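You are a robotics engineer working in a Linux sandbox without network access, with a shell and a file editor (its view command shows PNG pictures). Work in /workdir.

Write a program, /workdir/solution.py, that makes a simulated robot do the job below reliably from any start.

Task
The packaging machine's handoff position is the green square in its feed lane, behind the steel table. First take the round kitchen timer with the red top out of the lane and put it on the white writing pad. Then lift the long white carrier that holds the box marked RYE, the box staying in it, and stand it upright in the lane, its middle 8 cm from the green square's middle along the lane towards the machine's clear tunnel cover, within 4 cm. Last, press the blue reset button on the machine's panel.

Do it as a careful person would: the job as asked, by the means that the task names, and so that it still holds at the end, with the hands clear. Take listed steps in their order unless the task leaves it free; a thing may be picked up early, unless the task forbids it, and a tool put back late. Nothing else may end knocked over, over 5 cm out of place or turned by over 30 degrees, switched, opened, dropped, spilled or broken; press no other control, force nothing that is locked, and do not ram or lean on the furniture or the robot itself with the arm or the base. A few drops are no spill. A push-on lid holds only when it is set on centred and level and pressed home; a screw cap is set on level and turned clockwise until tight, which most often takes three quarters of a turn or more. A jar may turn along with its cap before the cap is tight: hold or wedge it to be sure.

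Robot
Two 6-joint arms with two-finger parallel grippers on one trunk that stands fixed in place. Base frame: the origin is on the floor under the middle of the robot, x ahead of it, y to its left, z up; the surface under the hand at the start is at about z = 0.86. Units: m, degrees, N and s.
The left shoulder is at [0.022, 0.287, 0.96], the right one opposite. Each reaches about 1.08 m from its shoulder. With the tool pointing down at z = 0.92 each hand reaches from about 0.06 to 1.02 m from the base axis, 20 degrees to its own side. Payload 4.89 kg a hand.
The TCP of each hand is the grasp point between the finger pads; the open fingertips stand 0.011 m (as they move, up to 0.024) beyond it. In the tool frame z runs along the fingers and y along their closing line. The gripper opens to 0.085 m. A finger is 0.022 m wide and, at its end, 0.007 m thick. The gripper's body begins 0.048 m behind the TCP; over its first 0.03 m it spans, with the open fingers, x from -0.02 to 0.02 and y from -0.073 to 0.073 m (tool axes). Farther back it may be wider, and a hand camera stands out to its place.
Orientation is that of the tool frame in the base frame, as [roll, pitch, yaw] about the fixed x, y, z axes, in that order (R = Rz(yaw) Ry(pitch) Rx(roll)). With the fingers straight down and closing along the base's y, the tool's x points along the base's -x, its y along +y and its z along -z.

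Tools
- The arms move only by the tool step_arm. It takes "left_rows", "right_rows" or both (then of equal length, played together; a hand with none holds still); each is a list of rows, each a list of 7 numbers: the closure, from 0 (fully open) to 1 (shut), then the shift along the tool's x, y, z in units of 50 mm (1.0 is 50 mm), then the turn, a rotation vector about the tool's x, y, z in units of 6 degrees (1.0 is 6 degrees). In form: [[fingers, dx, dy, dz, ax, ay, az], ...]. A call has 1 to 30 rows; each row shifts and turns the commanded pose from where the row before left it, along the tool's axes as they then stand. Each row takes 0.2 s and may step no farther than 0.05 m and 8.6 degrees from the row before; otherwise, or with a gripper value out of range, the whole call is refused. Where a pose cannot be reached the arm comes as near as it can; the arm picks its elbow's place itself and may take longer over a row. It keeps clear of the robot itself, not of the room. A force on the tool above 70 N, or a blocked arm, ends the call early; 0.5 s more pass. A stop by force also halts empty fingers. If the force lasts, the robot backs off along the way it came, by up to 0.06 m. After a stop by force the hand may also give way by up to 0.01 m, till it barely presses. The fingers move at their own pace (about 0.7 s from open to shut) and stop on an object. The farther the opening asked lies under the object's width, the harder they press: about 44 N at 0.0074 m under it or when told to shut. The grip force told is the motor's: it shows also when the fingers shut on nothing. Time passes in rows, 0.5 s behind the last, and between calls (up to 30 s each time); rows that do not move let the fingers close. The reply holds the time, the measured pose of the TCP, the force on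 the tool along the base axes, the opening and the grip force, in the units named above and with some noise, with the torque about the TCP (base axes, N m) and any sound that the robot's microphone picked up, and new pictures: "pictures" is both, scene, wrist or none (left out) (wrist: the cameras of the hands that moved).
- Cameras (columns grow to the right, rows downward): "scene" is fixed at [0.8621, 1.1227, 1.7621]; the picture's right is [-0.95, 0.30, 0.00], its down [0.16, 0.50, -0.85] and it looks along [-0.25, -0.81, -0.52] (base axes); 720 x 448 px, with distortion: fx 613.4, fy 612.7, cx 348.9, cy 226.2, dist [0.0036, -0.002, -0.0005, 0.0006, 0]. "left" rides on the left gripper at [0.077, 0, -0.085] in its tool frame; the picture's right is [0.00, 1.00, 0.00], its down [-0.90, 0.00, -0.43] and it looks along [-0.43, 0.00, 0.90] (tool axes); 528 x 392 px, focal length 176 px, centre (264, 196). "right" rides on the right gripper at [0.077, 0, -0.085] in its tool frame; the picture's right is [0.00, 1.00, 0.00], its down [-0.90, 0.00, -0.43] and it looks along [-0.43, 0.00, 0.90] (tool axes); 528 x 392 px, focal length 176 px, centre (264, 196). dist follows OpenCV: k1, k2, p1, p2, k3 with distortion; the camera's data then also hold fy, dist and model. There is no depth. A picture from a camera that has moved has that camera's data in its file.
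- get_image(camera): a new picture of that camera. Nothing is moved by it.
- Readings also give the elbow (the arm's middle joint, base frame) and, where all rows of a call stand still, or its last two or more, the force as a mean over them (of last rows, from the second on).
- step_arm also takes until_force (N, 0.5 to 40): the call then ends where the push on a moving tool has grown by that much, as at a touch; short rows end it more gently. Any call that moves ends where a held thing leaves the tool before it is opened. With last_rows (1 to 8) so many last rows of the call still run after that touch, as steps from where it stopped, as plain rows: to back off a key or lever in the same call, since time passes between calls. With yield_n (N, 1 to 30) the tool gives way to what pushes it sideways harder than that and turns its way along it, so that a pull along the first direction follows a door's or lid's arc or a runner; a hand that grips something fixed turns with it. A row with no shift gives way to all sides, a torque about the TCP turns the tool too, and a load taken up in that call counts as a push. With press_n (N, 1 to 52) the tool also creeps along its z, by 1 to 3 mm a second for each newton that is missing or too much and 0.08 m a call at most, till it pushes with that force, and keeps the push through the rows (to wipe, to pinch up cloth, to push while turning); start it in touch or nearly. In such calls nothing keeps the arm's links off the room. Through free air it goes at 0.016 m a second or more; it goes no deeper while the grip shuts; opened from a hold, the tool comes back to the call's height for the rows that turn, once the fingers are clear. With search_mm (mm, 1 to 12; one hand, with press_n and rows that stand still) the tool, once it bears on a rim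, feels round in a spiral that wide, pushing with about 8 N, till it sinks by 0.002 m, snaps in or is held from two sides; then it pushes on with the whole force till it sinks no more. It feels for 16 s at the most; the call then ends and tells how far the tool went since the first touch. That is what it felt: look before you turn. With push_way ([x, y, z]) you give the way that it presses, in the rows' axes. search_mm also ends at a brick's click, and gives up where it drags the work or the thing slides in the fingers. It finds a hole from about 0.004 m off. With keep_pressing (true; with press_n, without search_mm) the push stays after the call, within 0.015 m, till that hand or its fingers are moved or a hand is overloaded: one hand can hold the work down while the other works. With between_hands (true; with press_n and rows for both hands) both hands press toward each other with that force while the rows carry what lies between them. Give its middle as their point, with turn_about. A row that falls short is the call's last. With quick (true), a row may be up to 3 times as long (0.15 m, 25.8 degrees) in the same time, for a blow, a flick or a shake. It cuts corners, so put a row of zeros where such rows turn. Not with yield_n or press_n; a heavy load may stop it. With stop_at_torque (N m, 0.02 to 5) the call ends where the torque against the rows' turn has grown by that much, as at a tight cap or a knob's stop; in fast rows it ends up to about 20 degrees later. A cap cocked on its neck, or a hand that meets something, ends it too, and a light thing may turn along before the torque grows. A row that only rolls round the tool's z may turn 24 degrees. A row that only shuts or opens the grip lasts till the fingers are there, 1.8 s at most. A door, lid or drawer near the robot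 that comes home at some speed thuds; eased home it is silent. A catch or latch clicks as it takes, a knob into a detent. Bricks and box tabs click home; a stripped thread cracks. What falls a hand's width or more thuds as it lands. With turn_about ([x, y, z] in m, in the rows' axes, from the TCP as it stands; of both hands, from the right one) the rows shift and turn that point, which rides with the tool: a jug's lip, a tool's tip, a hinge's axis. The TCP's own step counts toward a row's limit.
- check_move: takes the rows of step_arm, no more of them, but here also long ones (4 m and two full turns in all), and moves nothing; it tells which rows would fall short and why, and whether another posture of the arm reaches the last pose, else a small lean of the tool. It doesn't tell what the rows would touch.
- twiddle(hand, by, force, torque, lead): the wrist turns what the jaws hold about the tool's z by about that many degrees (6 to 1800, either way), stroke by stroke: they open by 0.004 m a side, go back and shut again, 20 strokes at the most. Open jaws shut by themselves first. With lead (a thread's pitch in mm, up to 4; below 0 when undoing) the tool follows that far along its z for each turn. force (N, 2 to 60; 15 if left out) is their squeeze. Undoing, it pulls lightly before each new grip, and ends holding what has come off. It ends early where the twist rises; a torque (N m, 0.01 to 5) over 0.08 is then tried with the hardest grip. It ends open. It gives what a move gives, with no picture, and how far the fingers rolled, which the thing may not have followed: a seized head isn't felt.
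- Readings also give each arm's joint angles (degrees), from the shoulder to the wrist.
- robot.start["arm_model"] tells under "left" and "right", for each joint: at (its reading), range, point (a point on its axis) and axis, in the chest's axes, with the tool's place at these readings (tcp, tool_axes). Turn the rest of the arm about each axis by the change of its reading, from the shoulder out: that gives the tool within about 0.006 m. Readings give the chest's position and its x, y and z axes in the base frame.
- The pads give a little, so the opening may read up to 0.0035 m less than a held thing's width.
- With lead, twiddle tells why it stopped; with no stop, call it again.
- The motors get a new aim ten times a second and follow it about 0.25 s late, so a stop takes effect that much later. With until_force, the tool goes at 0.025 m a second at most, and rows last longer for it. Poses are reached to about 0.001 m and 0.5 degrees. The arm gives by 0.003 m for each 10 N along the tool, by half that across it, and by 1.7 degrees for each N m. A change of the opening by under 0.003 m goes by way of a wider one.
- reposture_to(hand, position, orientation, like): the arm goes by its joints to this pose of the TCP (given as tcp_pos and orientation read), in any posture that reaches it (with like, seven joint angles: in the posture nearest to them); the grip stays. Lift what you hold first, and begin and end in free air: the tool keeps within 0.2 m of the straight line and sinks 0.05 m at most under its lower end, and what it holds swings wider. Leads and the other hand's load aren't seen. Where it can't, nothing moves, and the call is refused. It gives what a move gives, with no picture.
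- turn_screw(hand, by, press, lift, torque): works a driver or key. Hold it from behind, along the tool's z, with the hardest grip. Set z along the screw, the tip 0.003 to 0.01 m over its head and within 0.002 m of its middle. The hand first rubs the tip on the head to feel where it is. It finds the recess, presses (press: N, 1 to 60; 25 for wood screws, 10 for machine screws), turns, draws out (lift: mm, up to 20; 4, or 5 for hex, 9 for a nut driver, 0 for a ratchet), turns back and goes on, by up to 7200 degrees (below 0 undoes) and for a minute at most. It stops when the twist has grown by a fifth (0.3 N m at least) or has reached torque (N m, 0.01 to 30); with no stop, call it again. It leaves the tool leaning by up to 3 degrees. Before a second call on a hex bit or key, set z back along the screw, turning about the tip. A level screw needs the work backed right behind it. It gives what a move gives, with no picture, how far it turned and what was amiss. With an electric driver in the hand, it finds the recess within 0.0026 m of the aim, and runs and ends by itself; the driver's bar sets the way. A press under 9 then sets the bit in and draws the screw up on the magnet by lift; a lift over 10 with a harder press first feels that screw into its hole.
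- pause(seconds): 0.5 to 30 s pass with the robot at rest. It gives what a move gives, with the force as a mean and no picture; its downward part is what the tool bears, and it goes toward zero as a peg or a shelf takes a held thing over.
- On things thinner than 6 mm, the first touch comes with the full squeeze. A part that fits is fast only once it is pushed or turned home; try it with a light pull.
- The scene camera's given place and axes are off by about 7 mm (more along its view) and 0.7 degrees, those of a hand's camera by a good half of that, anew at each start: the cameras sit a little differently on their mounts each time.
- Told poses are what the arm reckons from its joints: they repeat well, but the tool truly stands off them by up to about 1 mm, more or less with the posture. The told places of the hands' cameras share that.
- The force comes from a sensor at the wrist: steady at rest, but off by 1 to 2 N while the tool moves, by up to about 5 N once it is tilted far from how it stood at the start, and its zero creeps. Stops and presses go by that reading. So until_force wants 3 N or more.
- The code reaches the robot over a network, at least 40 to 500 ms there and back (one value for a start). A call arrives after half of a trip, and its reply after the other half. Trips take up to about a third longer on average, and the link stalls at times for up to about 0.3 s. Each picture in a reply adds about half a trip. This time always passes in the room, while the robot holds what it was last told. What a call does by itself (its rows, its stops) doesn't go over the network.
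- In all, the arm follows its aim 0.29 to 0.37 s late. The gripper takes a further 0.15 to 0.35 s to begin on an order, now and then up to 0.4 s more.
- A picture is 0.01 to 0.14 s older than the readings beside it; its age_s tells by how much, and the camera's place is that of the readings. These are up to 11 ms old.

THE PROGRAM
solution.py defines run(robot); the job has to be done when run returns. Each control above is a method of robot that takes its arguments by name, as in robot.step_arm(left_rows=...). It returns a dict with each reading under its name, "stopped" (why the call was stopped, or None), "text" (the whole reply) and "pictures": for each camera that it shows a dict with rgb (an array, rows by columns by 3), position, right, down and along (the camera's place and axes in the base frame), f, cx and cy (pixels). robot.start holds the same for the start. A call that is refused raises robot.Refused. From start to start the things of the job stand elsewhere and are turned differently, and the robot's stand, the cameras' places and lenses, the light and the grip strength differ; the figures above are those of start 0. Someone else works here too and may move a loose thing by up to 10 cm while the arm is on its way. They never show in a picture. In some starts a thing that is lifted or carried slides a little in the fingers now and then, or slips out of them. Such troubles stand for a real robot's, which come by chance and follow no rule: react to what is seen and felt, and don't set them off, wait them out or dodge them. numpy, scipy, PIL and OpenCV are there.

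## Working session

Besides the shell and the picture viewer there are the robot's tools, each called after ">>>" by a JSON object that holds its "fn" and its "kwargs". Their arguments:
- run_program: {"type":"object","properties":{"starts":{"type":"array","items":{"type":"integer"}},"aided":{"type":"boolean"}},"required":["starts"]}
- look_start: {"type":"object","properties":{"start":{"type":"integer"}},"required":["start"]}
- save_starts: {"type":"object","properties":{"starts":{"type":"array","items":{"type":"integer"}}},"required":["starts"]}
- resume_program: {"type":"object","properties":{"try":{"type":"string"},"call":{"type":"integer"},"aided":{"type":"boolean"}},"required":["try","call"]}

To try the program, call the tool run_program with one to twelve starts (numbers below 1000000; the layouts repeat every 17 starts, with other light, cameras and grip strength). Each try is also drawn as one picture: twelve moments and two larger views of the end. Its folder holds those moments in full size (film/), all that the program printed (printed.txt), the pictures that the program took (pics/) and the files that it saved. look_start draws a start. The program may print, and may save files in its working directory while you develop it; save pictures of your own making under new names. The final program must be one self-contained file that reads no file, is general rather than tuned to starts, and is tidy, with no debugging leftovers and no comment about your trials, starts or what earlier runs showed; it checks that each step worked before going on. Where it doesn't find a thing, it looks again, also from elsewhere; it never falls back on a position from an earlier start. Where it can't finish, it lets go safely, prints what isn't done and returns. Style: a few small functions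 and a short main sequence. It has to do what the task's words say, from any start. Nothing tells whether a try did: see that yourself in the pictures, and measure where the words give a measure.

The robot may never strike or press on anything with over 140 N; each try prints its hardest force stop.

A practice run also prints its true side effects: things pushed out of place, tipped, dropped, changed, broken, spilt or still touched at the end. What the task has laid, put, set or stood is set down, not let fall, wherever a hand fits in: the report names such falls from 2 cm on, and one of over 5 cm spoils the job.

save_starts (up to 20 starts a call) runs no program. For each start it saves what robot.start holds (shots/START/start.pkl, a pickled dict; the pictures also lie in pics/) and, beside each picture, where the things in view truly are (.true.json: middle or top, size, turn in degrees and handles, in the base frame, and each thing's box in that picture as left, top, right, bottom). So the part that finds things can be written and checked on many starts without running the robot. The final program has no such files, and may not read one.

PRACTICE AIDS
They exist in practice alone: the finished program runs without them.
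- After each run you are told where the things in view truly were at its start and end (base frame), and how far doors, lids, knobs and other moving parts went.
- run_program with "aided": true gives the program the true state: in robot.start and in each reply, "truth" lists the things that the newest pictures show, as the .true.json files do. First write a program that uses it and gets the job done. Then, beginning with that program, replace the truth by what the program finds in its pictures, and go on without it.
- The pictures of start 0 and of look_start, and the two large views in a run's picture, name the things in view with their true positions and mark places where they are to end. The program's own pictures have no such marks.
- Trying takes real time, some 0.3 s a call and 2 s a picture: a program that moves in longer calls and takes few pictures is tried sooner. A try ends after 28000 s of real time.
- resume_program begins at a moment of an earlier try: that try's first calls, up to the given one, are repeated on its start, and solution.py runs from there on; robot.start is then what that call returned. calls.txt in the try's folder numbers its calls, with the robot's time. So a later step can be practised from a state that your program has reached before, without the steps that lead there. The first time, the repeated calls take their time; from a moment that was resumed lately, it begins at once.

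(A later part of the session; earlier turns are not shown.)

```bash
cd /workdir && cat part1.py
```

```text
"""Move the timer from the feed lane to the pad, stand the RYE carrier in the lane, press RESET.

Lengths are in metres and angles in degrees. A thing's pose is [x, y, z, roll, pitch, yaw] of
the middle of its foot; a hand's pose is (position, rotation matrix). Both are in the base frame.
"""
import itertools

import cv2
import numpy as np
from scipy.ndimage import map_coordinates
from scipy.spatial import cKDTree
from scipy.spatial.transform import Rotation

HANDS = ("left", "right")
SIDE = {"left": 1, "right": -1}
UP = np.array([0.0, 0.0, 1.0])
ATTEMPTS = 5
WIDE_OPEN = 0.085
WALL_OPENING = 0.04
CLEAR_Z = 1.08
TIMER_CARRY_Z = 1.035
TIMER_GRIP = 0.021
LOOKOUTS = [(-0.04, 0, 1.16), (0.03, 0.06, 1.22), (-0.12, -0.08, 1.2), (0, 0, 1.32), (0, -0.25, 1.28), (0, 0.25, 1.28), (0.25, 0, 1.25), (-0.25, 0, 1.28)]

TABLE_Z = 0.86
LANE_Z = TABLE_Z + 0.04
PAD_Z = TABLE_Z + 0.008
LANE_HALF_WIDTH = 0.095
SQUARE_HALF = 0.075
PAD_HALF = np.array([0.074, 0.105])
TIMER_RADIUS = 0.031
TIMER_CAP_HEIGHT = 0.055
BOX_TOP = 0.115
CARRIER_HALF = np.array([0.073, 0.194])
CARRIER_GOAL = np.array([-0.003, 0.08, 0.0])

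# Tops of the carrier's walls in its own frame: start, end, normal.
CARRIER_RIMS = [((-0.065, -0.175, 0.118), (-0.065, 0.19, 0.118), (1, 0, 0)),
                ((-0.06, 0.189, 0.119), (0.066, 0.189, 0.119), (0, 1, 0)),
                ((-0.064, -0.185, 0.138), (0.016, -0.185, 0.138), (0, 1, 0)),
                ((0.026, -0.185, 0.086), (0.064, -0.185, 0.086), (0, 1, 0)),
                ((0.07, -0.17, 0.03), (0.07, -0.1, 0.03), (1, 0, 0)),
                ((0.07, 0.1, 0.03), (0.07, 0.17, 0.03), (1, 0, 0))]
# Where each hand pinches its end wall, and how far it leans forward to reach the lane.
CARRIER_GRIPS = {"left": ((-0.004, 0.189, 0.095), 30), "right": ((-0.004, -0.185, 0.108), 15)}
# The machine in the green square's frame, as x range, y range and top: bed, rails, pusher, panel.
MACHINE = [((-0.095, 0.085), (-0.22, 0.55), 0.0),
           ((-0.1, -0.087), (0.16, 0.55), 0.03),
           ((0.085, 0.16), (-0.22, 0.55), 0.045),
           ((-0.078, 0.16), (-0.19, -0.148), 0.09),
           ((0.15, 0.2), (0.09, 0.5), 0.14),
           ((0.15, 0.2), (0.09, 0.5), 0.24)]
BUTTON_PLANE = 0.167

CELL = 0.003
GRID = np.stack(np.meshgrid(np.arange(0.1, 1.1, CELL), np.arange(-0.9, 0.7, CELL), indexing="ij"), -1)


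# ---------------------------------------------------------------- geometry

def placed(poses, points):
    """Base-frame places of a thing's own points, for one pose or for many."""
    poses = np.asarray(poses, float)
    axes = Rotation.from_euler("xyz", poses[..., 3:], degrees=True).as_matrix()
    origin = poses[:3] if poses.ndim == 1 else poses[:, None, :3]
    return np.asarray(points, float) @ np.swapaxes(axes, -1, -2) + origin


def axes_of(pose):
    return Rotation.from_euler("xyz", pose[3:], degrees=True).as_matrix()


def relative(pose, point):
    """A base-frame point in a thing's own frame."""
    return (point[..., :3] - pose[:3]) @ axes_of(pose)


def upright(xy, z, yaw=0.0):
    return np.array([xy[0], xy[1], z, 0.0, 0.0, yaw])


def outline(edges, spacing):
    """Points along (start, end, normal) edges, and the normal at each of them."""
    runs = [np.linspace(a, b, 2 + int(np.linalg.norm(np.subtract(a, b)) / spacing)) for a, b, _ in edges]
    return np.vstack(runs), np.vstack([[edge[2]] * len(run) for edge, run in zip(edges, runs)])


def best_fit(score, guess, spread, count=400):
    """Maximise a batched score round a guess, by sampling ever closer to the best so far."""
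    rng = np.random.default_rng(0)
    best, spread = np.array([guess], float), np.array(spread, float)
    for shrink in 0.6 ** np.arange(11):
        steps = shrink * spread * rng.uniform(-1, 1, (count, len(spread)))
        tried = np.vstack([best, best[rng.integers(len(best), size=count)] + steps])
        scores = score(tried)
        best = tried[np.argsort(-scores)[:6]]
    return best[0], scores.max()


# ---------------------------------------------------------------- seeing

class View:
    """A picture, balanced so that the steel is grey, as log brightness and colour channels."""

    def __init__(self, picture, shift=0.0):
        rgb = picture["rgb"].astype(np.float32) + 8
        high, low = rgb.max(2), rgb.min(2)
        steel = rgb[(high >= np.percentile(high, 40)) & (high < 255) & (low > 0.6 * high)]
        if len(steel):
            rgb /= np.median(steel / steel.mean(1, keepdims=True), 0)
        r, g, b = np.moveaxis(np.log(cv2.GaussianBlur(rgb, (0, 0), 0.7)), 2, 0)
        self.light = np.exp((r + g + b) / 3) / 255
        self.red = r - g - abs(g - b)
        self.green = g - np.maximum(r, b)
        self.blue = b - np.maximum(r, g)
        self.brown = np.float32((r - g > 0.09) & (g - b > 0.14))
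        self.eye = np.array(picture["position"]) + shift
        self.axes = np.array([picture["right"], picture["down"], picture["along"]])
        self.focal = picture["f"]
        self.centre = np.array([picture["cx"], picture["cy"]]) - 0.5

    def read(self, channel, points, outside=np.nan):
        """The channel's values where these base-frame points show."""
        local = (points - self.eye) @ self.axes.T
        pixel = self.focal * local[..., :2] / np.maximum(local[..., 2:], 1e-4) + self.centre
        return map_coordinates(channel, [pixel[..., 1], pixel[..., 0]], order=1, cval=outside)

    def contrast(self, channel, poses, here, there):
        """How much higher the channel is at a thing's points `here` than at its points `there`."""
        return np.nan_to_num(self.read(channel, placed(poses, here)) - self.read(channel, placed(poses, there)))

    def from_above(self, channel, z):
        """The channel laid out on GRID, true to scale for what lies at height z."""
        return self.read(channel, np.dstack([GRID, np.full(GRID.shape[:2], z)]), outside=0.0)


def patches(mask):
    """Middle, length, width and long side's direction of each patch in a mask on GRID."""
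    for contour in cv2.findContours(np.uint8(mask), cv2.RETR_EXTERNAL, cv2.CHAIN_APPROX_NONE)[0]:
        middle, size, angle = cv2.minAreaRect(np.float32(GRID[contour[:, 0, 1], contour[:, 0, 0]]))
        yield np.array(middle), max(size) + CELL, min(size) + CELL, angle + 90 * (size[1] > size[0])


def peak(scores):
    """Place and value of the highest score on GRID."""
    cell = np.unravel_index(scores.argmax(), scores.shape)
    return GRID[cell], scores[cell]


def mount_error(views, poses):
    """How far a hand's camera sits off its told place (tool axes), from the open fingers' outline."""
    points, normals = outline([
        ((0.011, 0.0425, 0.0068), (0.011, 0.0480, 0.0068), (1, 0, 1)),
        ((0.006, 0.0426, 0.0105), (-0.008, 0.0426, 0.0105), (0, -1, 0)),
        ((-0.011, 0.0426, 0.006), (-0.011, 0.0426, -0.022), (0, -1, 0)),
        ((0.011, 0.0491, 0.0055), (0.011, 0.0491, 0.000), (0, 1, 0)),
        ((0.011, 0.0526, -0.007), (0.011, 0.0526, -0.024), (0, 1, 0))], 0.002)
    points, normals = (np.vstack([half, half * [1, -1, 1]]) for half in (points, 0.0008 * normals))

    def score(shifts):
        total = 0
        for view, (tcp, axes) in zip(views, poses):
            beside, on = (view.read(view.light, tcp + (points + way * normals - shifts[:, None]) @ axes.T, 0.0)
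                          for way in (1, -1))
            total += np.tanh(3 * (beside - on)).mean(1)
        return total
    return best_fit(score, np.zeros(3), [0.015, 0.015, 0.02], 1500)[0]


def find_lane(view):
    """Pose of the green square; its y axis runs along the lane, towards the tunnel."""
    half, cells = SQUARE_HALF, round(2 * SQUARE_HALF / CELL)
    green = np.clip(view.from_above(view.green, LANE_Z), 0, 0.15)
    frame = np.pad(np.zeros((cells - 3, cells - 3), np.float32), 2, constant_values=1)
    middle, _ = peak(cv2.filter2D(green - cv2.blur(green, (15, 15)), -1, frame))
    points, normals = outline([((-half, s * half, 0), (half, s * half, 0), (0, s, 0)) for s in (1, -1)]
                              + [((s * half, -half, 0), (s * half, half, 0), (s, 0, 0)) for s in (1, -1)], 0.005)

    def score(poses):
        return np.mean([np.tanh(5 * view.contrast(view.green, poses, points, points + gap * normals)).mean(1)
                        for gap in (-0.009, -0.005, 0.005, 0.009)], 0)
    pose, quality = best_fit(score, upright(middle, LANE_Z), [0.02, 0.02, 0, 0, 0, 12], 200)
    Q['lane']=quality
    return pose if quality > 0.12 else None


def find_timer(view, lane):
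    """Pose of the timer standing in the lane or on the table, from its round red top."""
    found = []
    for z in (LANE_Z, (TABLE_Z + PAD_Z) / 2):
        for middle, length, width, _ in patches(view.from_above(view.red, z + TIMER_CAP_HEIGHT) > 0.45):
            pose = upright(middle, z)
            across = relative(lane, pose)[0]
            supported = across < LANE_HALF_WIDTH and (across > -LANE_HALF_WIDTH) == (z == LANE_Z)
            misfit = abs(width - 2 * TIMER_RADIUS)
            if supported and misfit < 0.012 and length < 0.09:
                found.append((misfit, pose)); Q['timer']=(width,length)
    return min(found, key=lambda item: item[0])[1] if found else None


def find_pad(view):
    """Pose of the pad's top: its red binding, and the side of it on which the paper lies."""
    x, y = PAD_HALF
    edge, normals = outline([((-x, -y, 0), (x, -y, 0), (0, -1, 0))]
                            + [((s * x, -y, 0), (s * x, 0.075, 0), (s, 0, 0)) for s in (1, -1)], 0.008)
    binding, outward = outline([((-x, b, 0), (x, b, 0), (0, s, 0)) for b, s in ((0.084, -1), (y, 1))]
                               + [((s * x, 0.088, 0), (s * x, 0.101, 0), (s, 0, 0)) for s in (1, -1)], 0.006)
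    paper = np.array(list(itertools.product(np.linspace(-0.06, 0.06, 5), np.linspace(-0.09, 0.07, 6), [0])))

    def score(poses):
        step = view.contrast(view.light, poses, edge - 0.003 * normals, edge + 0.003 * normals)
        slope = view.contrast(view.light, poses, edge - 0.009 * normals, edge - 0.003 * normals)
        red = view.contrast(view.red, poses, binding - 0.003 * outward, binding + 0.003 * outward)
        return (np.tanh(15 * abs(step)) - np.tanh(15 * abs(slope))).mean(1) + 2 * np.tanh(2 * red).mean(1)

    found = []
    for middle, length, width, angle in patches(view.from_above(view.red, PAD_Z) > 0.28):
        if 0.08 < length < 0.18 and 0.014 < width < 0.042:
            for yaw in (angle, angle + 180):
                guess = upright(placed(upright(middle, PAD_Z, yaw), [0, -0.095, 0]), PAD_Z, yaw)
                slack = 0.01 + max(x - length / 2, 0)
                pose, quality = best_fit(score, guess, [slack, slack, 0, 0, 0, 4], 150)
                whiteness = np.median(view.read(view.light, placed(pose, paper), 1.0)) / np.median(view.light)
                found.append((quality - 0.5 * (whiteness < 0.8), pose))
    found.sort(key=lambda item: -item[0])
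    Q['pad']=[round(float(f[0]),2) for f in found]
    return found[0][1] if found and found[0][0] > max(1.2, found[1][0] + 0.2) else None


def fit_carrier(views, guess, spread, count=600):
    """Pose of the carrier near a guess, from the bright tops of its walls."""
    rim, normals = outline(CARRIER_RIMS, 0.01)

    def score(poses):
        return np.mean([np.tanh(6 * view.contrast(view.light, poses, rim + way * 0.0015 * normals, rim + way * 0.007 * normals)).mean(1)
                        for view in views for way in (1, -1)], 0)
    pose, quality = best_fit(score, guess, spread, count)
    Q['carrier']=quality
    return pose if quality > 0.2 else None


def find_carrier(view):
    """Pose of the carrier round the brown box that has red lettering on its top."""
    brown = cv2.blur(view.from_above(view.brown, TABLE_Z + BOX_TOP), (33, 33))
    red = view.from_above(view.red, TABLE_Z + BOX_TOP)
    lettering = cv2.blur(red, (7, 7)) - cv2.blur(red, (19, 19))
    middle, strength = peak(lettering * (brown > 0.85))
    Q['rye']=strength
    if strength < 0.08:
        return None
    return fit_carrier([view], upright(middle, TABLE_Z), [0.02, 0.06, 0, 0, 0, 30], 1500)


def find_button(view, lane):
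    """Middle of the blue cap on the machine's panel."""
    along, up = np.meshgrid(np.arange(0.05, 0.5, 0.001), np.arange(0.08, 0.3, 0.001))
    panel = placed(lane, np.dstack([np.full(up.shape, BUTTON_PLANE), along, up]))
    blue = view.read(view.blue, panel, 0.0)
    solid = cv2.blur(blue, (13, 13))
    cell = np.unravel_index(solid.argmax(), solid.shape)
    cap = (blue > solid[cell] / 2) & (np.linalg.norm(panel - panel[cell], axis=2) < 0.02)
    Q['button']=(solid[cell],cap.sum())
    return panel[cap].mean(0) if solid[cell] > 0.25 and 200 < cap.sum() < 800 else None


def slab(pose, x_range, y_range, top):
    """Points that cover the top of a block."""
    xs, ys = (np.linspace(low, high, 2 + int((high - low) / 0.008)) for low, high in (x_range, y_range))
    return placed(pose, list(itertools.product(xs, ys, [top])))


def obstacles(views, lane):
    """Points on top of the machine's parts and of the brown boxes and loaves in these views."""
    tops = [slab(lane, *part) for part in MACHINE]
    for view in views:
        solid = cv2.morphologyEx(view.brown, cv2.MORPH_CLOSE, np.ones((15, 15)))
        column = np.uint8(view.from_above(solid, TABLE_Z + 0.105) * view.from_above(solid, TABLE_Z + 0.035) > 0.5)
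        cells = GRID[::2, ::2][cv2.morphologyEx(column, cv2.MORPH_OPEN, np.ones((9, 9)))[::2, ::2] > 0]
        points = np.c_[cells, np.full(len(cells), TABLE_Z + 0.12)]
        tops.append(points[relative(lane, points)[:, 0] < -LANE_HALF_WIDTH])
    return np.vstack(tops)
Q={}
```

```bash
cd /workdir && cat part2.py && cat debug.py && cat mk.sh
```

```text
# ---------------------------------------------------------------- moving

class Trouble(Exception):
    """A step cannot be finished."""


def tool(tilt, heading=0.0, roll=0.0):
    """Tool axes for fingers that point down, leant by `tilt` towards `heading`."""
    return Rotation.from_euler("ZYZ", [heading, 180 - tilt, roll], degrees=True).as_matrix()


def within_reach(hand, point):
    """The point, drawn in towards the arm's base as far as a slightly leant tool needs."""
    base = np.array([0.06, 0.42 * SIDE[hand]])
    reach = 0.13 + np.sqrt(0.8 ** 2 - (point[2] - 0.73) ** 2)
    out = point[:2] - base
    return np.r_[base + out * min(1, reach / np.linalg.norm(out)), point[2]]


class Rig:
    """The two arms and the cameras, worked in base-frame poses."""

    def __init__(self, robot):
        self.robot, self.state = robot, robot.start
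        self.closure = dict.fromkeys(HANDS, 0.0)
        self.mount = {hand: mount_error([View(robot.start["pictures"][hand])], [self.pose(hand)]) for hand in HANDS}

    def pose(self, hand):
        axes = Rotation.from_euler("xyz", self.state[hand + "_orientation"], degrees=True).as_matrix()
        return np.array(self.state[hand + "_tcp_pos"]), axes

    def holds(self, hand, thinnest=0.003, thickest=0.075):
        return self.closure[hand] == 1 and thinnest < self.state[hand + "_width"] < thickest

    def look(self, camera):
        picture = self.robot.get_image(camera=camera)["pictures"][camera]
        return View(picture, self.pose(camera)[1] @ self.mount[camera] if camera in HANDS else 0.0)

    def rows(self, hand, goal, count):
        position, axes = self.pose(hand)
        shift, turn = (goal[0] - position) / count, Rotation.from_matrix(axes.T @ goal[1]).as_rotvec() / count
        return [np.r_[self.closure[hand], shift @ axes @ Rotation.from_rotvec(k * turn).as_matrix() / 0.05,
                      np.degrees(turn) / 6].tolist() for k in range(count)]

    def reaches(self, hand, goal):
        reply = self.robot.check_move(**{hand + "_rows": self.rows(hand, goal, 1)})
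        return f"{hand} hand would fall short" not in reply

    def move(self, goals, step=0.04, **options):
        """Take hands straight to their goals, together. False if something stopped them."""
        count = 1
        for hand, (position, axes) in goals.items():
            turn = np.degrees(Rotation.from_matrix(self.pose(hand)[1].T @ axes).magnitude())
            count = max(count, 1 + int(np.linalg.norm(position - self.pose(hand)[0]) / step), 1 + int(turn / 7))
        rows = {hand + "_rows": self.rows(hand, goal, count) for hand, goal in goals.items()}
        for first in range(0, count, 30):
            self.state = self.robot.step_arm(**{key: rows[key][first:first + 30] for key in rows}, **options)
            if self.state["stopped"]:
                return False
        return True

    def shift(self, hands, by, step=0.03, **options):
        return self.move({hand: (self.pose(hand)[0] + by, self.pose(hand)[1]) for hand in hands}, step, **options)

    def grip(self, hands, opening):
        self.closure.update(dict.fromkeys(hands, 1 - opening / WIDE_OPEN))
        self.state = self.robot.step_arm(**{hand + "_rows": [[self.closure[hand]] + [0] * 6] * 3 for hand in hands})

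    def rise(self, hands):
        """Go straight up to where the hands pass over everything."""
        low = {hand: self.pose(hand) for hand in hands if self.pose(hand)[0][2] < CLEAR_Z - 0.005}
        if low:
            self.move({hand: (np.r_[tcp[:2], CLEAR_Z], axes) for hand, (tcp, axes) in low.items()}, 0.025)

    def park(self, hands):
        self.rise(hands)
        self.closure.update(dict.fromkeys(hands, 0.0))
        self.move({hand: (np.array([0.45, 0.55 * SIDE[hand], 1.22]), tool(0)) for hand in hands})


def seek(rig, hand, name, find, near=None):
    """Find a thing from above where it is expected, else from other places, helped by the scene camera."""
    for attempt, lookout in enumerate(LOOKOUTS):
        if attempt or near is None:
            guesses = (find(rig.look("scene")), near, rig.pose(hand)[0])
            near = next(guess for guess in guesses if guess is not None)
        spot = np.clip(np.r_[near[:2], 0] + lookout, [0.3, -0.65, 0], [0.82, 0.4, 2])
        rig.rise([hand])
        rig.move({hand: (within_reach(hand, spot), tool(8))})
        found = find(rig.look(hand))
        if found is not None:
            return found
    raise Trouble(f"{name} was not found")


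# ---------------------------------------------------------------- the timer

def hand_shape():
    """Points round the open fingers, their knuckles and the hand camera (tool frame)."""
    sections = [(0, 0.011, 0.05, 0.011), (0, 0.011, 0.055, -0.008), (0, 0.011, 0.057, -0.024),
                (0, 0.016, 0.072, -0.038), (0, 0.02, 0.073, -0.06), (0, 0.04, 0.073, -0.085),
                (0.085, 0.025, 0.025, -0.08), (-0.05, 0.022, 0.03, -0.095)]
    return np.array([(x + i * half_x, j * half_y, z) for x, half_x, half_y, z in sections
                     for i in (-1, 0, 1) for j in (-1, -0.5, 0, 0.5, 1)])


def clear_axes(rig, hand, tcp, tops, tilts):
    """Tool axes with which the hand gets down to `tcp` with most room round it."""
    tree, shape = cKDTree(tops[tops[:, 2] > tcp[2] - 0.015]), hand_shape()
    natural = np.degrees(np.arctan2(tcp[1] - 0.29 * SIDE[hand], tcp[0])) / 2
    options = []
    for tilt, turn in itertools.product(tilts, range(-130, 131, 10)):
        axes = tool(tilt, natural + turn)
        swept = tcp + shape @ axes.T + np.arange(0, 0.1, 0.01)[:, None, None] * UP
        room = tree.query(swept, distance_upper_bound=0.03)[0].min()
        options.append((min(room, 0.02) - 5e-5 * abs(turn) - 2e-4 * abs(tilt - tilts[0]), tilt, axes))
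    for _, tilt, axes in sorted(options, key=lambda option: -option[0]):
        if rig.reaches(hand, (tcp, axes)) and rig.reaches(hand, (np.r_[tcp[:2], TIMER_CARRY_Z], axes)):
            Q['room']=(_,tilt)
            return tilt, axes
    raise Trouble("the timer's place is out of reach")


def pick_timer(rig, hand, timer, lane, tops):
    """Grip the timer's body. Gives the tool's lean, or None if the timer is not in the hand."""
    tilt, axes = clear_axes(rig, hand, timer[:3] + TIMER_GRIP * UP, tops, (15, 25, 0))
    rig.move({hand: (np.r_[timer[:2], TIMER_CARRY_Z], axes)})
    seen = find_timer(rig.look(hand), lane)
    if seen is None or np.linalg.norm(seen[:3] - timer[:3]) > 0.012:
        return None
    rig.move({hand: (seen[:3] + 0.095 * UP, axes)}, 0.015)
    if rig.move({hand: (seen[:3] + TIMER_GRIP * UP, axes)}, 0.005, until_force=10):
        rig.grip([hand], 0)
    return tilt if rig.holds(hand, 0.054) else None


def way_round(carrier, start, end):
    """Corners that lead round the carrier's end, so that the timer stays over the bare table."""
    start, end = relative(carrier, start), relative(carrier, end)
    room = CARRIER_HALF + 0.052
    if not (abs(np.linspace(start, end)[:, :2]) < room - 0.015).all(1).any():
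        return []
    across = np.clip([start[0], end[0]], -room[0], room[0])
    return list(placed(carrier, [(x, np.copysign(room[1], end[1]), 0) for x in across]))


def bring_timer(rig, hand, tilt, pad, carrier, tops):
    """Carry the held timer to the pad's middle and set it down by touch. False if it got lost."""
    def carry_to(point, axes, z=TIMER_CARRY_Z):
        return rig.move({hand: (np.r_[point[:2], z], axes)}, 0.025) and rig.holds(hand)

    start, axes = rig.pose(hand)
    if not carry_to(start, axes):
        return False
    axes = tool(tilt, -20 * SIDE[hand])
    for corner in way_round(carrier, start, pad):
        if not carry_to(within_reach(hand, np.r_[corner[:2], TIMER_CARRY_Z]), axes):
            return False
    if not carry_to(pad, axes, CLEAR_Z):
        return False
    for camera in (hand, "scene"):
        seen = find_pad(rig.look(camera))
        if seen is not None:
            pad = seen
            break
    _, axes = clear_axes(rig, hand, pad[:3] + TIMER_GRIP * UP, tops, (tilt,))
    if not carry_to(pad, axes, PAD_Z + TIMER_GRIP + 0.07):
        return False
    touched = not rig.shift([hand], -0.078 * UP, 0.003, until_force=5)
    return touched and rig.holds(hand)


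def move_timer(rig, lane, pad, carrier):
    hand, other = HANDS if lane[1] > 0 else HANDS[::-1]
    rig.park([other])
    near, set_down = lane, False
    for _ in range(ATTEMPTS + 2):
        timer = seek(rig, hand, "the timer", lambda view: find_timer(view, lane), near)
        if set_down:
            pad = seek(rig, hand, "the pad", find_pad, timer)
            if (abs(relative(pad, timer)[:2]) < PAD_HALF - TIMER_RADIUS).all():
                return
        walls = slab(carrier, *zip(-CARRIER_HALF, CARRIER_HALF), 0.13)
        tops = np.vstack([obstacles([rig.look(hand)], lane), walls])
        tilt = pick_timer(rig, hand, timer, lane, tops)
        set_down = tilt is not None and bring_timer(rig, hand, tilt, pad, carrier, tops)
        near = rig.pose(hand)[0]
        let_go(rig, [hand], WIDE_OPEN, resting=set_down)
    raise Trouble("the timer did not get onto the pad")


# ---------------------------------------------------------------- the carrier

def wall_grips(carrier, above=0.0):
    return {hand: (placed(carrier, point + above * UP), axes_of(carrier) @ tool(tilt))
            for hand, (point, tilt) in CARRIER_GRIPS.items()}


def hover_over_carrier(rig, carrier):
    """Bring a hand over each end wall, and give the carrier's pose once both cameras confirm it."""
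    for _ in range(ATTEMPTS):
        rig.closure.update(dict.fromkeys(HANDS, 1 - WALL_OPENING / WIDE_OPEN))
        rig.move(wall_grips(carrier, 0.095))
        views = [rig.look(hand) for hand in HANDS]
        seen = fit_carrier(views, carrier, [0.02, 0.03, 0, 0, 0, 5])
        if seen is None:
            rig.park(["left"])
            seen = seek(rig, "right", "the carrier", find_carrier, carrier)
        elif np.linalg.norm(seen[:3] - carrier[:3]) < 0.008 and abs(seen[5] - carrier[5]) < 2:
            return seen, views
        carrier = seen
    raise Trouble("the carrier could not be made out")


def pick_carrier(rig, carrier):
    rig.move(wall_grips(carrier, 0.07), 0.015)
    if rig.move(wall_grips(carrier), 0.005, until_force=10):
        rig.grip(HANDS, 0)
    return all(rig.holds(hand, thickest=0.013) for hand in HANDS)


def carry(rig, here, there):
    """Move the held carrier from one pose to another, both hands as one. False if a hand lost it."""
    poses = np.linspace(here, there, 2 + int(abs(there - here)[3:].max() / 6))
    for a, b in zip(poses, poses[1:]):
        goals = {hand: (placed(b, relative(a, rig.pose(hand)[0])), axes_of(b) @ axes_of(a).T @ rig.pose(hand)[1])
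                 for hand in HANDS}
        if not (rig.move(goals, 0.02) and all(rig.holds(hand) for hand in HANDS)):
            return False
    return True


def under(carrier, points, margin):
    return (abs(relative(carrier, points)[:, :2]) < CARRIER_HALF + margin).all(1)


def bring_carrier(rig, carrier, lane, tops):
    """Line the held carrier up, take it across just over what is in the way, and lower it by touch."""
    tops = tops[~under(carrier, tops, 0.025) | (tops[:, 2] < LANE_Z + 0.05)]
    across = relative(lane, carrier)[0]
    before_lane = max(across, -LANE_HALF_WIDTH - CARRIER_HALF[0] - 0.03)
    for x in (across, before_lane, CARRIER_GOAL[0]):
        goal = upright(placed(lane, [x, CARRIER_GOAL[1], 0]), carrier[2], lane[5])
        highest = max(tops[under(pose, tops, 0.02), 2].max(initial=TABLE_Z) for pose in np.linspace(carrier, goal, 12))
        goal[2] = max(goal[2], highest + 0.035)
        for stage in (upright(carrier, goal[2], carrier[5]), goal):
            if abs(stage - carrier).max() > 0.001 and not carry(rig, carrier, stage):
                return False
            carrier = stage
    rig.shift(HANDS, (LANE_Z - carrier[2] - 0.01) * UP, 0.004, until_force=6)
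    for hand in HANDS:
        rig.shift([hand], -0.02 * UP, 0.002, until_force=7)
    return all(rig.holds(hand) for hand in HANDS)


def move_carrier(rig, lane, carrier):
    rig.move({"right": wall_grips(carrier, 0.17)["right"]})
    set_down = False
    for _ in range(ATTEMPTS):
        carrier, views = hover_over_carrier(rig, carrier)
        off = abs(relative(lane, carrier) - CARRIER_GOAL)
        if set_down and (off < [0.018, 0.025, 0.008]).all():
            return
        set_down = pick_carrier(rig, carrier) and bring_carrier(rig, carrier, lane, obstacles(views, lane))
        if set_down:
            carrier = upright(placed(lane, CARRIER_GOAL), LANE_Z, lane[5])
        let_go(rig, HANDS, WALL_OPENING, resting=set_down)
    raise Trouble("the carrier did not get to its place in the lane")


# ---------------------------------------------------------------- the button

def press_reset(rig, lane):
    button = placed(lane, [BUTTON_PLANE, 0.25, 0.14])
    hand, other = HANDS if button[1] > 0 else HANDS[::-1]
    rig.park([other])
    rig.closure[hand] = 0.0
    rig.shift([hand], [-0.03, 0, 0.04])
    inward = axes_of(lane)[:, 0]
    axes = tool(55, lane[5] - 15 * SIDE[hand], 90)
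    fingertip = axes @ [0.008 * -SIDE[hand], 0.006, 0.024]

    def aim(back, up=0.0):
        return {hand: (button - fingertip - back * inward + up * UP, axes)}

    for attempt in range(ATTEMPTS):
        rig.closure[hand] = 0.0
        for back, up in ((0.14 + 0.02 * attempt, 0.08), (0.06 + 0.01 * attempt, 0.02 + 0.01 * attempt)):
            rig.move(aim(back, up))
            seen = find_button(rig.look(hand), lane)
            button = button if seen is None else seen
        if seen is None:
            continue
        rig.grip([hand], 0)
        rig.move(aim(0.02), 0.01)
        rig.move(aim(-0.015), 0.0015, until_force=10)
        clicked = "click" in rig.state["text"]
        rig.move(aim(0.05, 0.01), 0.02)
        if clicked:
            rig.move(aim(0.14, 0.1))
            return
    raise Trouble("the blue button was not heard to click")


# ---------------------------------------------------------------- the job

def let_go(rig, hands, opening, resting=False):
    """Lower what the hands still hold until it rests, open them and lift them clear."""
    holding = [hand for hand in hands if rig.holds(hand)]
    if holding and not resting:
        lowest = min(rig.pose(hand)[0][2] for hand in holding)
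        rig.shift(holding, (TABLE_Z + 0.02 - lowest) * UP, 0.005, until_force=8)
    rig.grip(hands, opening)
    rig.rise(hands)


def run(robot):
    rig = Rig(robot)
    to_do = ["timer onto the pad", "carrier into the lane", "reset button"]
    try:
        rig.park(["left"])
        pad = seek(rig, "right", "the pad", find_pad)
        carrier = seek(rig, "right", "the carrier", find_carrier)
        lane = seek(rig, "right", "the green square", find_lane)
        move_timer(rig, lane, pad, carrier)
        to_do.pop(0)
        move_carrier(rig, lane, carrier)
        to_do.pop(0)
        press_reset(rig, lane)
        to_do.pop(0)
    except (Trouble, robot.Refused) as trouble:
        print(f"Stopped: {trouble}. Not done: {', '.join(to_do)}.")
        let_go(rig, HANDS, WIDE_OPEN)
    rig.park(HANDS)


# ---- development logging
_run = run
def run(robot):
    import traceback
    np.set_printoptions(precision=4, suppress=True, linewidth=250)
    log = open('log.txt', 'w'); T = {}; n = [0]
    def say(*a): print(*a, file=log, flush=True)
    def truth(r):
        for t in r.get('truth', []):
            k = t['name']
            if k not in ('dial',) and 'centre' in t and k in T and (np.abs(np.subtract(t['centre'], T[k]['centre'])).max() > 0.0015):
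                say('         TRUE', k, t['centre'], t.get('yaw'), t.get('tilt'))
            T[k] = t
    truth(robot.start)
    class R:
        start = robot.start; Refused = robot.Refused
        def __getattr__(s, name):
            def call(**kw):
                r = getattr(robot, name)(**kw); n[0] += 1
                if name in ('step_arm', 'pause'):
                    for h in HANDS:
                        if h + '_rows' in kw or name == 'pause':
                            say(n[0], r['t'], h[0], r[h + '_tcp_pos'], np.round(r[h + '_orientation']).astype(int), 'F', r[h + '_wrist_force'], 'M', r[h + '_moment'], 'w', r[h + '_width'], r[h + '_gripper_force'])
                    for l in r['text'].split('\n'):
                        if not l.startswith(('t:', 'left_', 'right_', 'chest', 'left joints', 'right joints')): say('     !', l[:110])
                elif name == 'check_move':
                    if 'fall short' in r['text']: say(n[0], 'check', r['text'][:130])
                else: say(n[0], name, kw)
                truth(r)
                return r
            return call
    def wrap(name, tn):
        f = globals()[name]
        def g(*a, **k):
            Q.clear(); p = f(*a, **k); t = T.get(tn); e = ''
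            if t and p is not None:
                c = t['handles'][0] if 'handles' in t else t.get('centre', t.get('top'))
                e = 'ERR %s' % ((p[:3] - c)[:3 if len(p) == 3 else 2] * 1000).round(1)
            say('   ', name, p if tn else '', {k: np.round(np.array(v, float), 3).tolist() for k, v in Q.items()}, e); return p
        globals()[name] = g
    for a in (('find_lane', 'packaging machine handoff position'), ('find_timer', 'kitchen timer'), ('find_pad', 'writing pad'), ('fit_carrier', 'walled loaf carrier'), ('find_button', 'packaging machine reset button'), ('clear_axes', None)): wrap(*a)
    _run(R())
cat part1.py part2.py debug.py > solution.py
```

```bash
cd /workdir && sed -i 's/0.008 \* -SIDE\[hand\]/0.008 * SIDE[hand]/' part2.py && sh mk.sh && python3 -c "import solution" && ls runs | tail -3
```

```text
004_start15
004_start3
004_start8
```

>>> {"fn": "run_program", "kwargs": {"starts": [0], "aided": true}}

```text
start 0: the program ran to its end; ended at 132 s after 68 calls; force stops 0; side effects: none; picture: runs/007_start0/film.png
truly, at the start (base frame, m): kitchen timer middle [0.909, -0.264, 0.917], turned -173.0 degrees; writing pad middle [0.28, 0.215, 0.864], turned 8.0 degrees; walled loaf carrier middle [0.462, -0.151, 0.929], turned 0.0 degrees; packaging machine handoff position top [0.88, -0.22, 0.9], turned -90.0 degrees; packaging machine reset button middle [1.054, 0.02, 1.04], slid to -0.0 (shut 0.0, open 0.004); small white bread box middle [0.537, 0.21, 0.915], turned -92.0 degrees; small rye bread box middle [0.467, -0.15, 0.92], turned -90.0 degrees; bread block middle [0.6, -0.55, 0.919]
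truly, at the end (base frame, m): kitchen timer middle [0.282, 0.215, 0.885], turned -143.0 degrees; writing pad middle [0.28, 0.215, 0.864], turned 8.0 degrees; walled loaf carrier middle [0.879, -0.14, 0.969], turned 0.0 degrees; packaging machine reset button middle [1.054, 0.02, 1.04], slid to -0.0 (shut 0.0, open 0.004); bread block middle [0.6, -0.55, 0.919]; tunnel guard lid middle [0.753, 0.6, 1.039], turned to -0.0 degrees (shut 0.0, open 195.0)
truly, parts that move: packaging machine reset button slides from 0 (shut) to 4 (open) mm: -0 at the start, -0 to 3.5 on the way, -0 at the end; tunnel guard lid turns from 0 (shut) to 195 (open) degrees: -0 at the start, -0 to -0 on the way, -0 at the end; tool drawer slides from 0 (shut) to 360 (open) mm: 0 at the start, 0 to 0 on the way, 0 at the end; dial turns from 0 (shut) to 355 (open) degrees: 0 at the start, 0 to 0 on the way, -0 at the end; packaging machine emergency stop slides from 0 (shut) to 8 (open) mm: 0 at the start, 0 to 0 on the way, 0 at the end; packaging machine start button slides from 0 (shut) to 4 (open) mm: -0 at the start, -0 to -0 on the way, -0 at the end; feed pusher slides from 0 (shut) to 1280 (open) mm: 0 at the start, 0 to 0 on the way, 0 at the end; packaging machine stop button slides from 0 (shut) to 4 (open) mm: -0 at the start, -0 to -0 on the way, -0 at the end
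```

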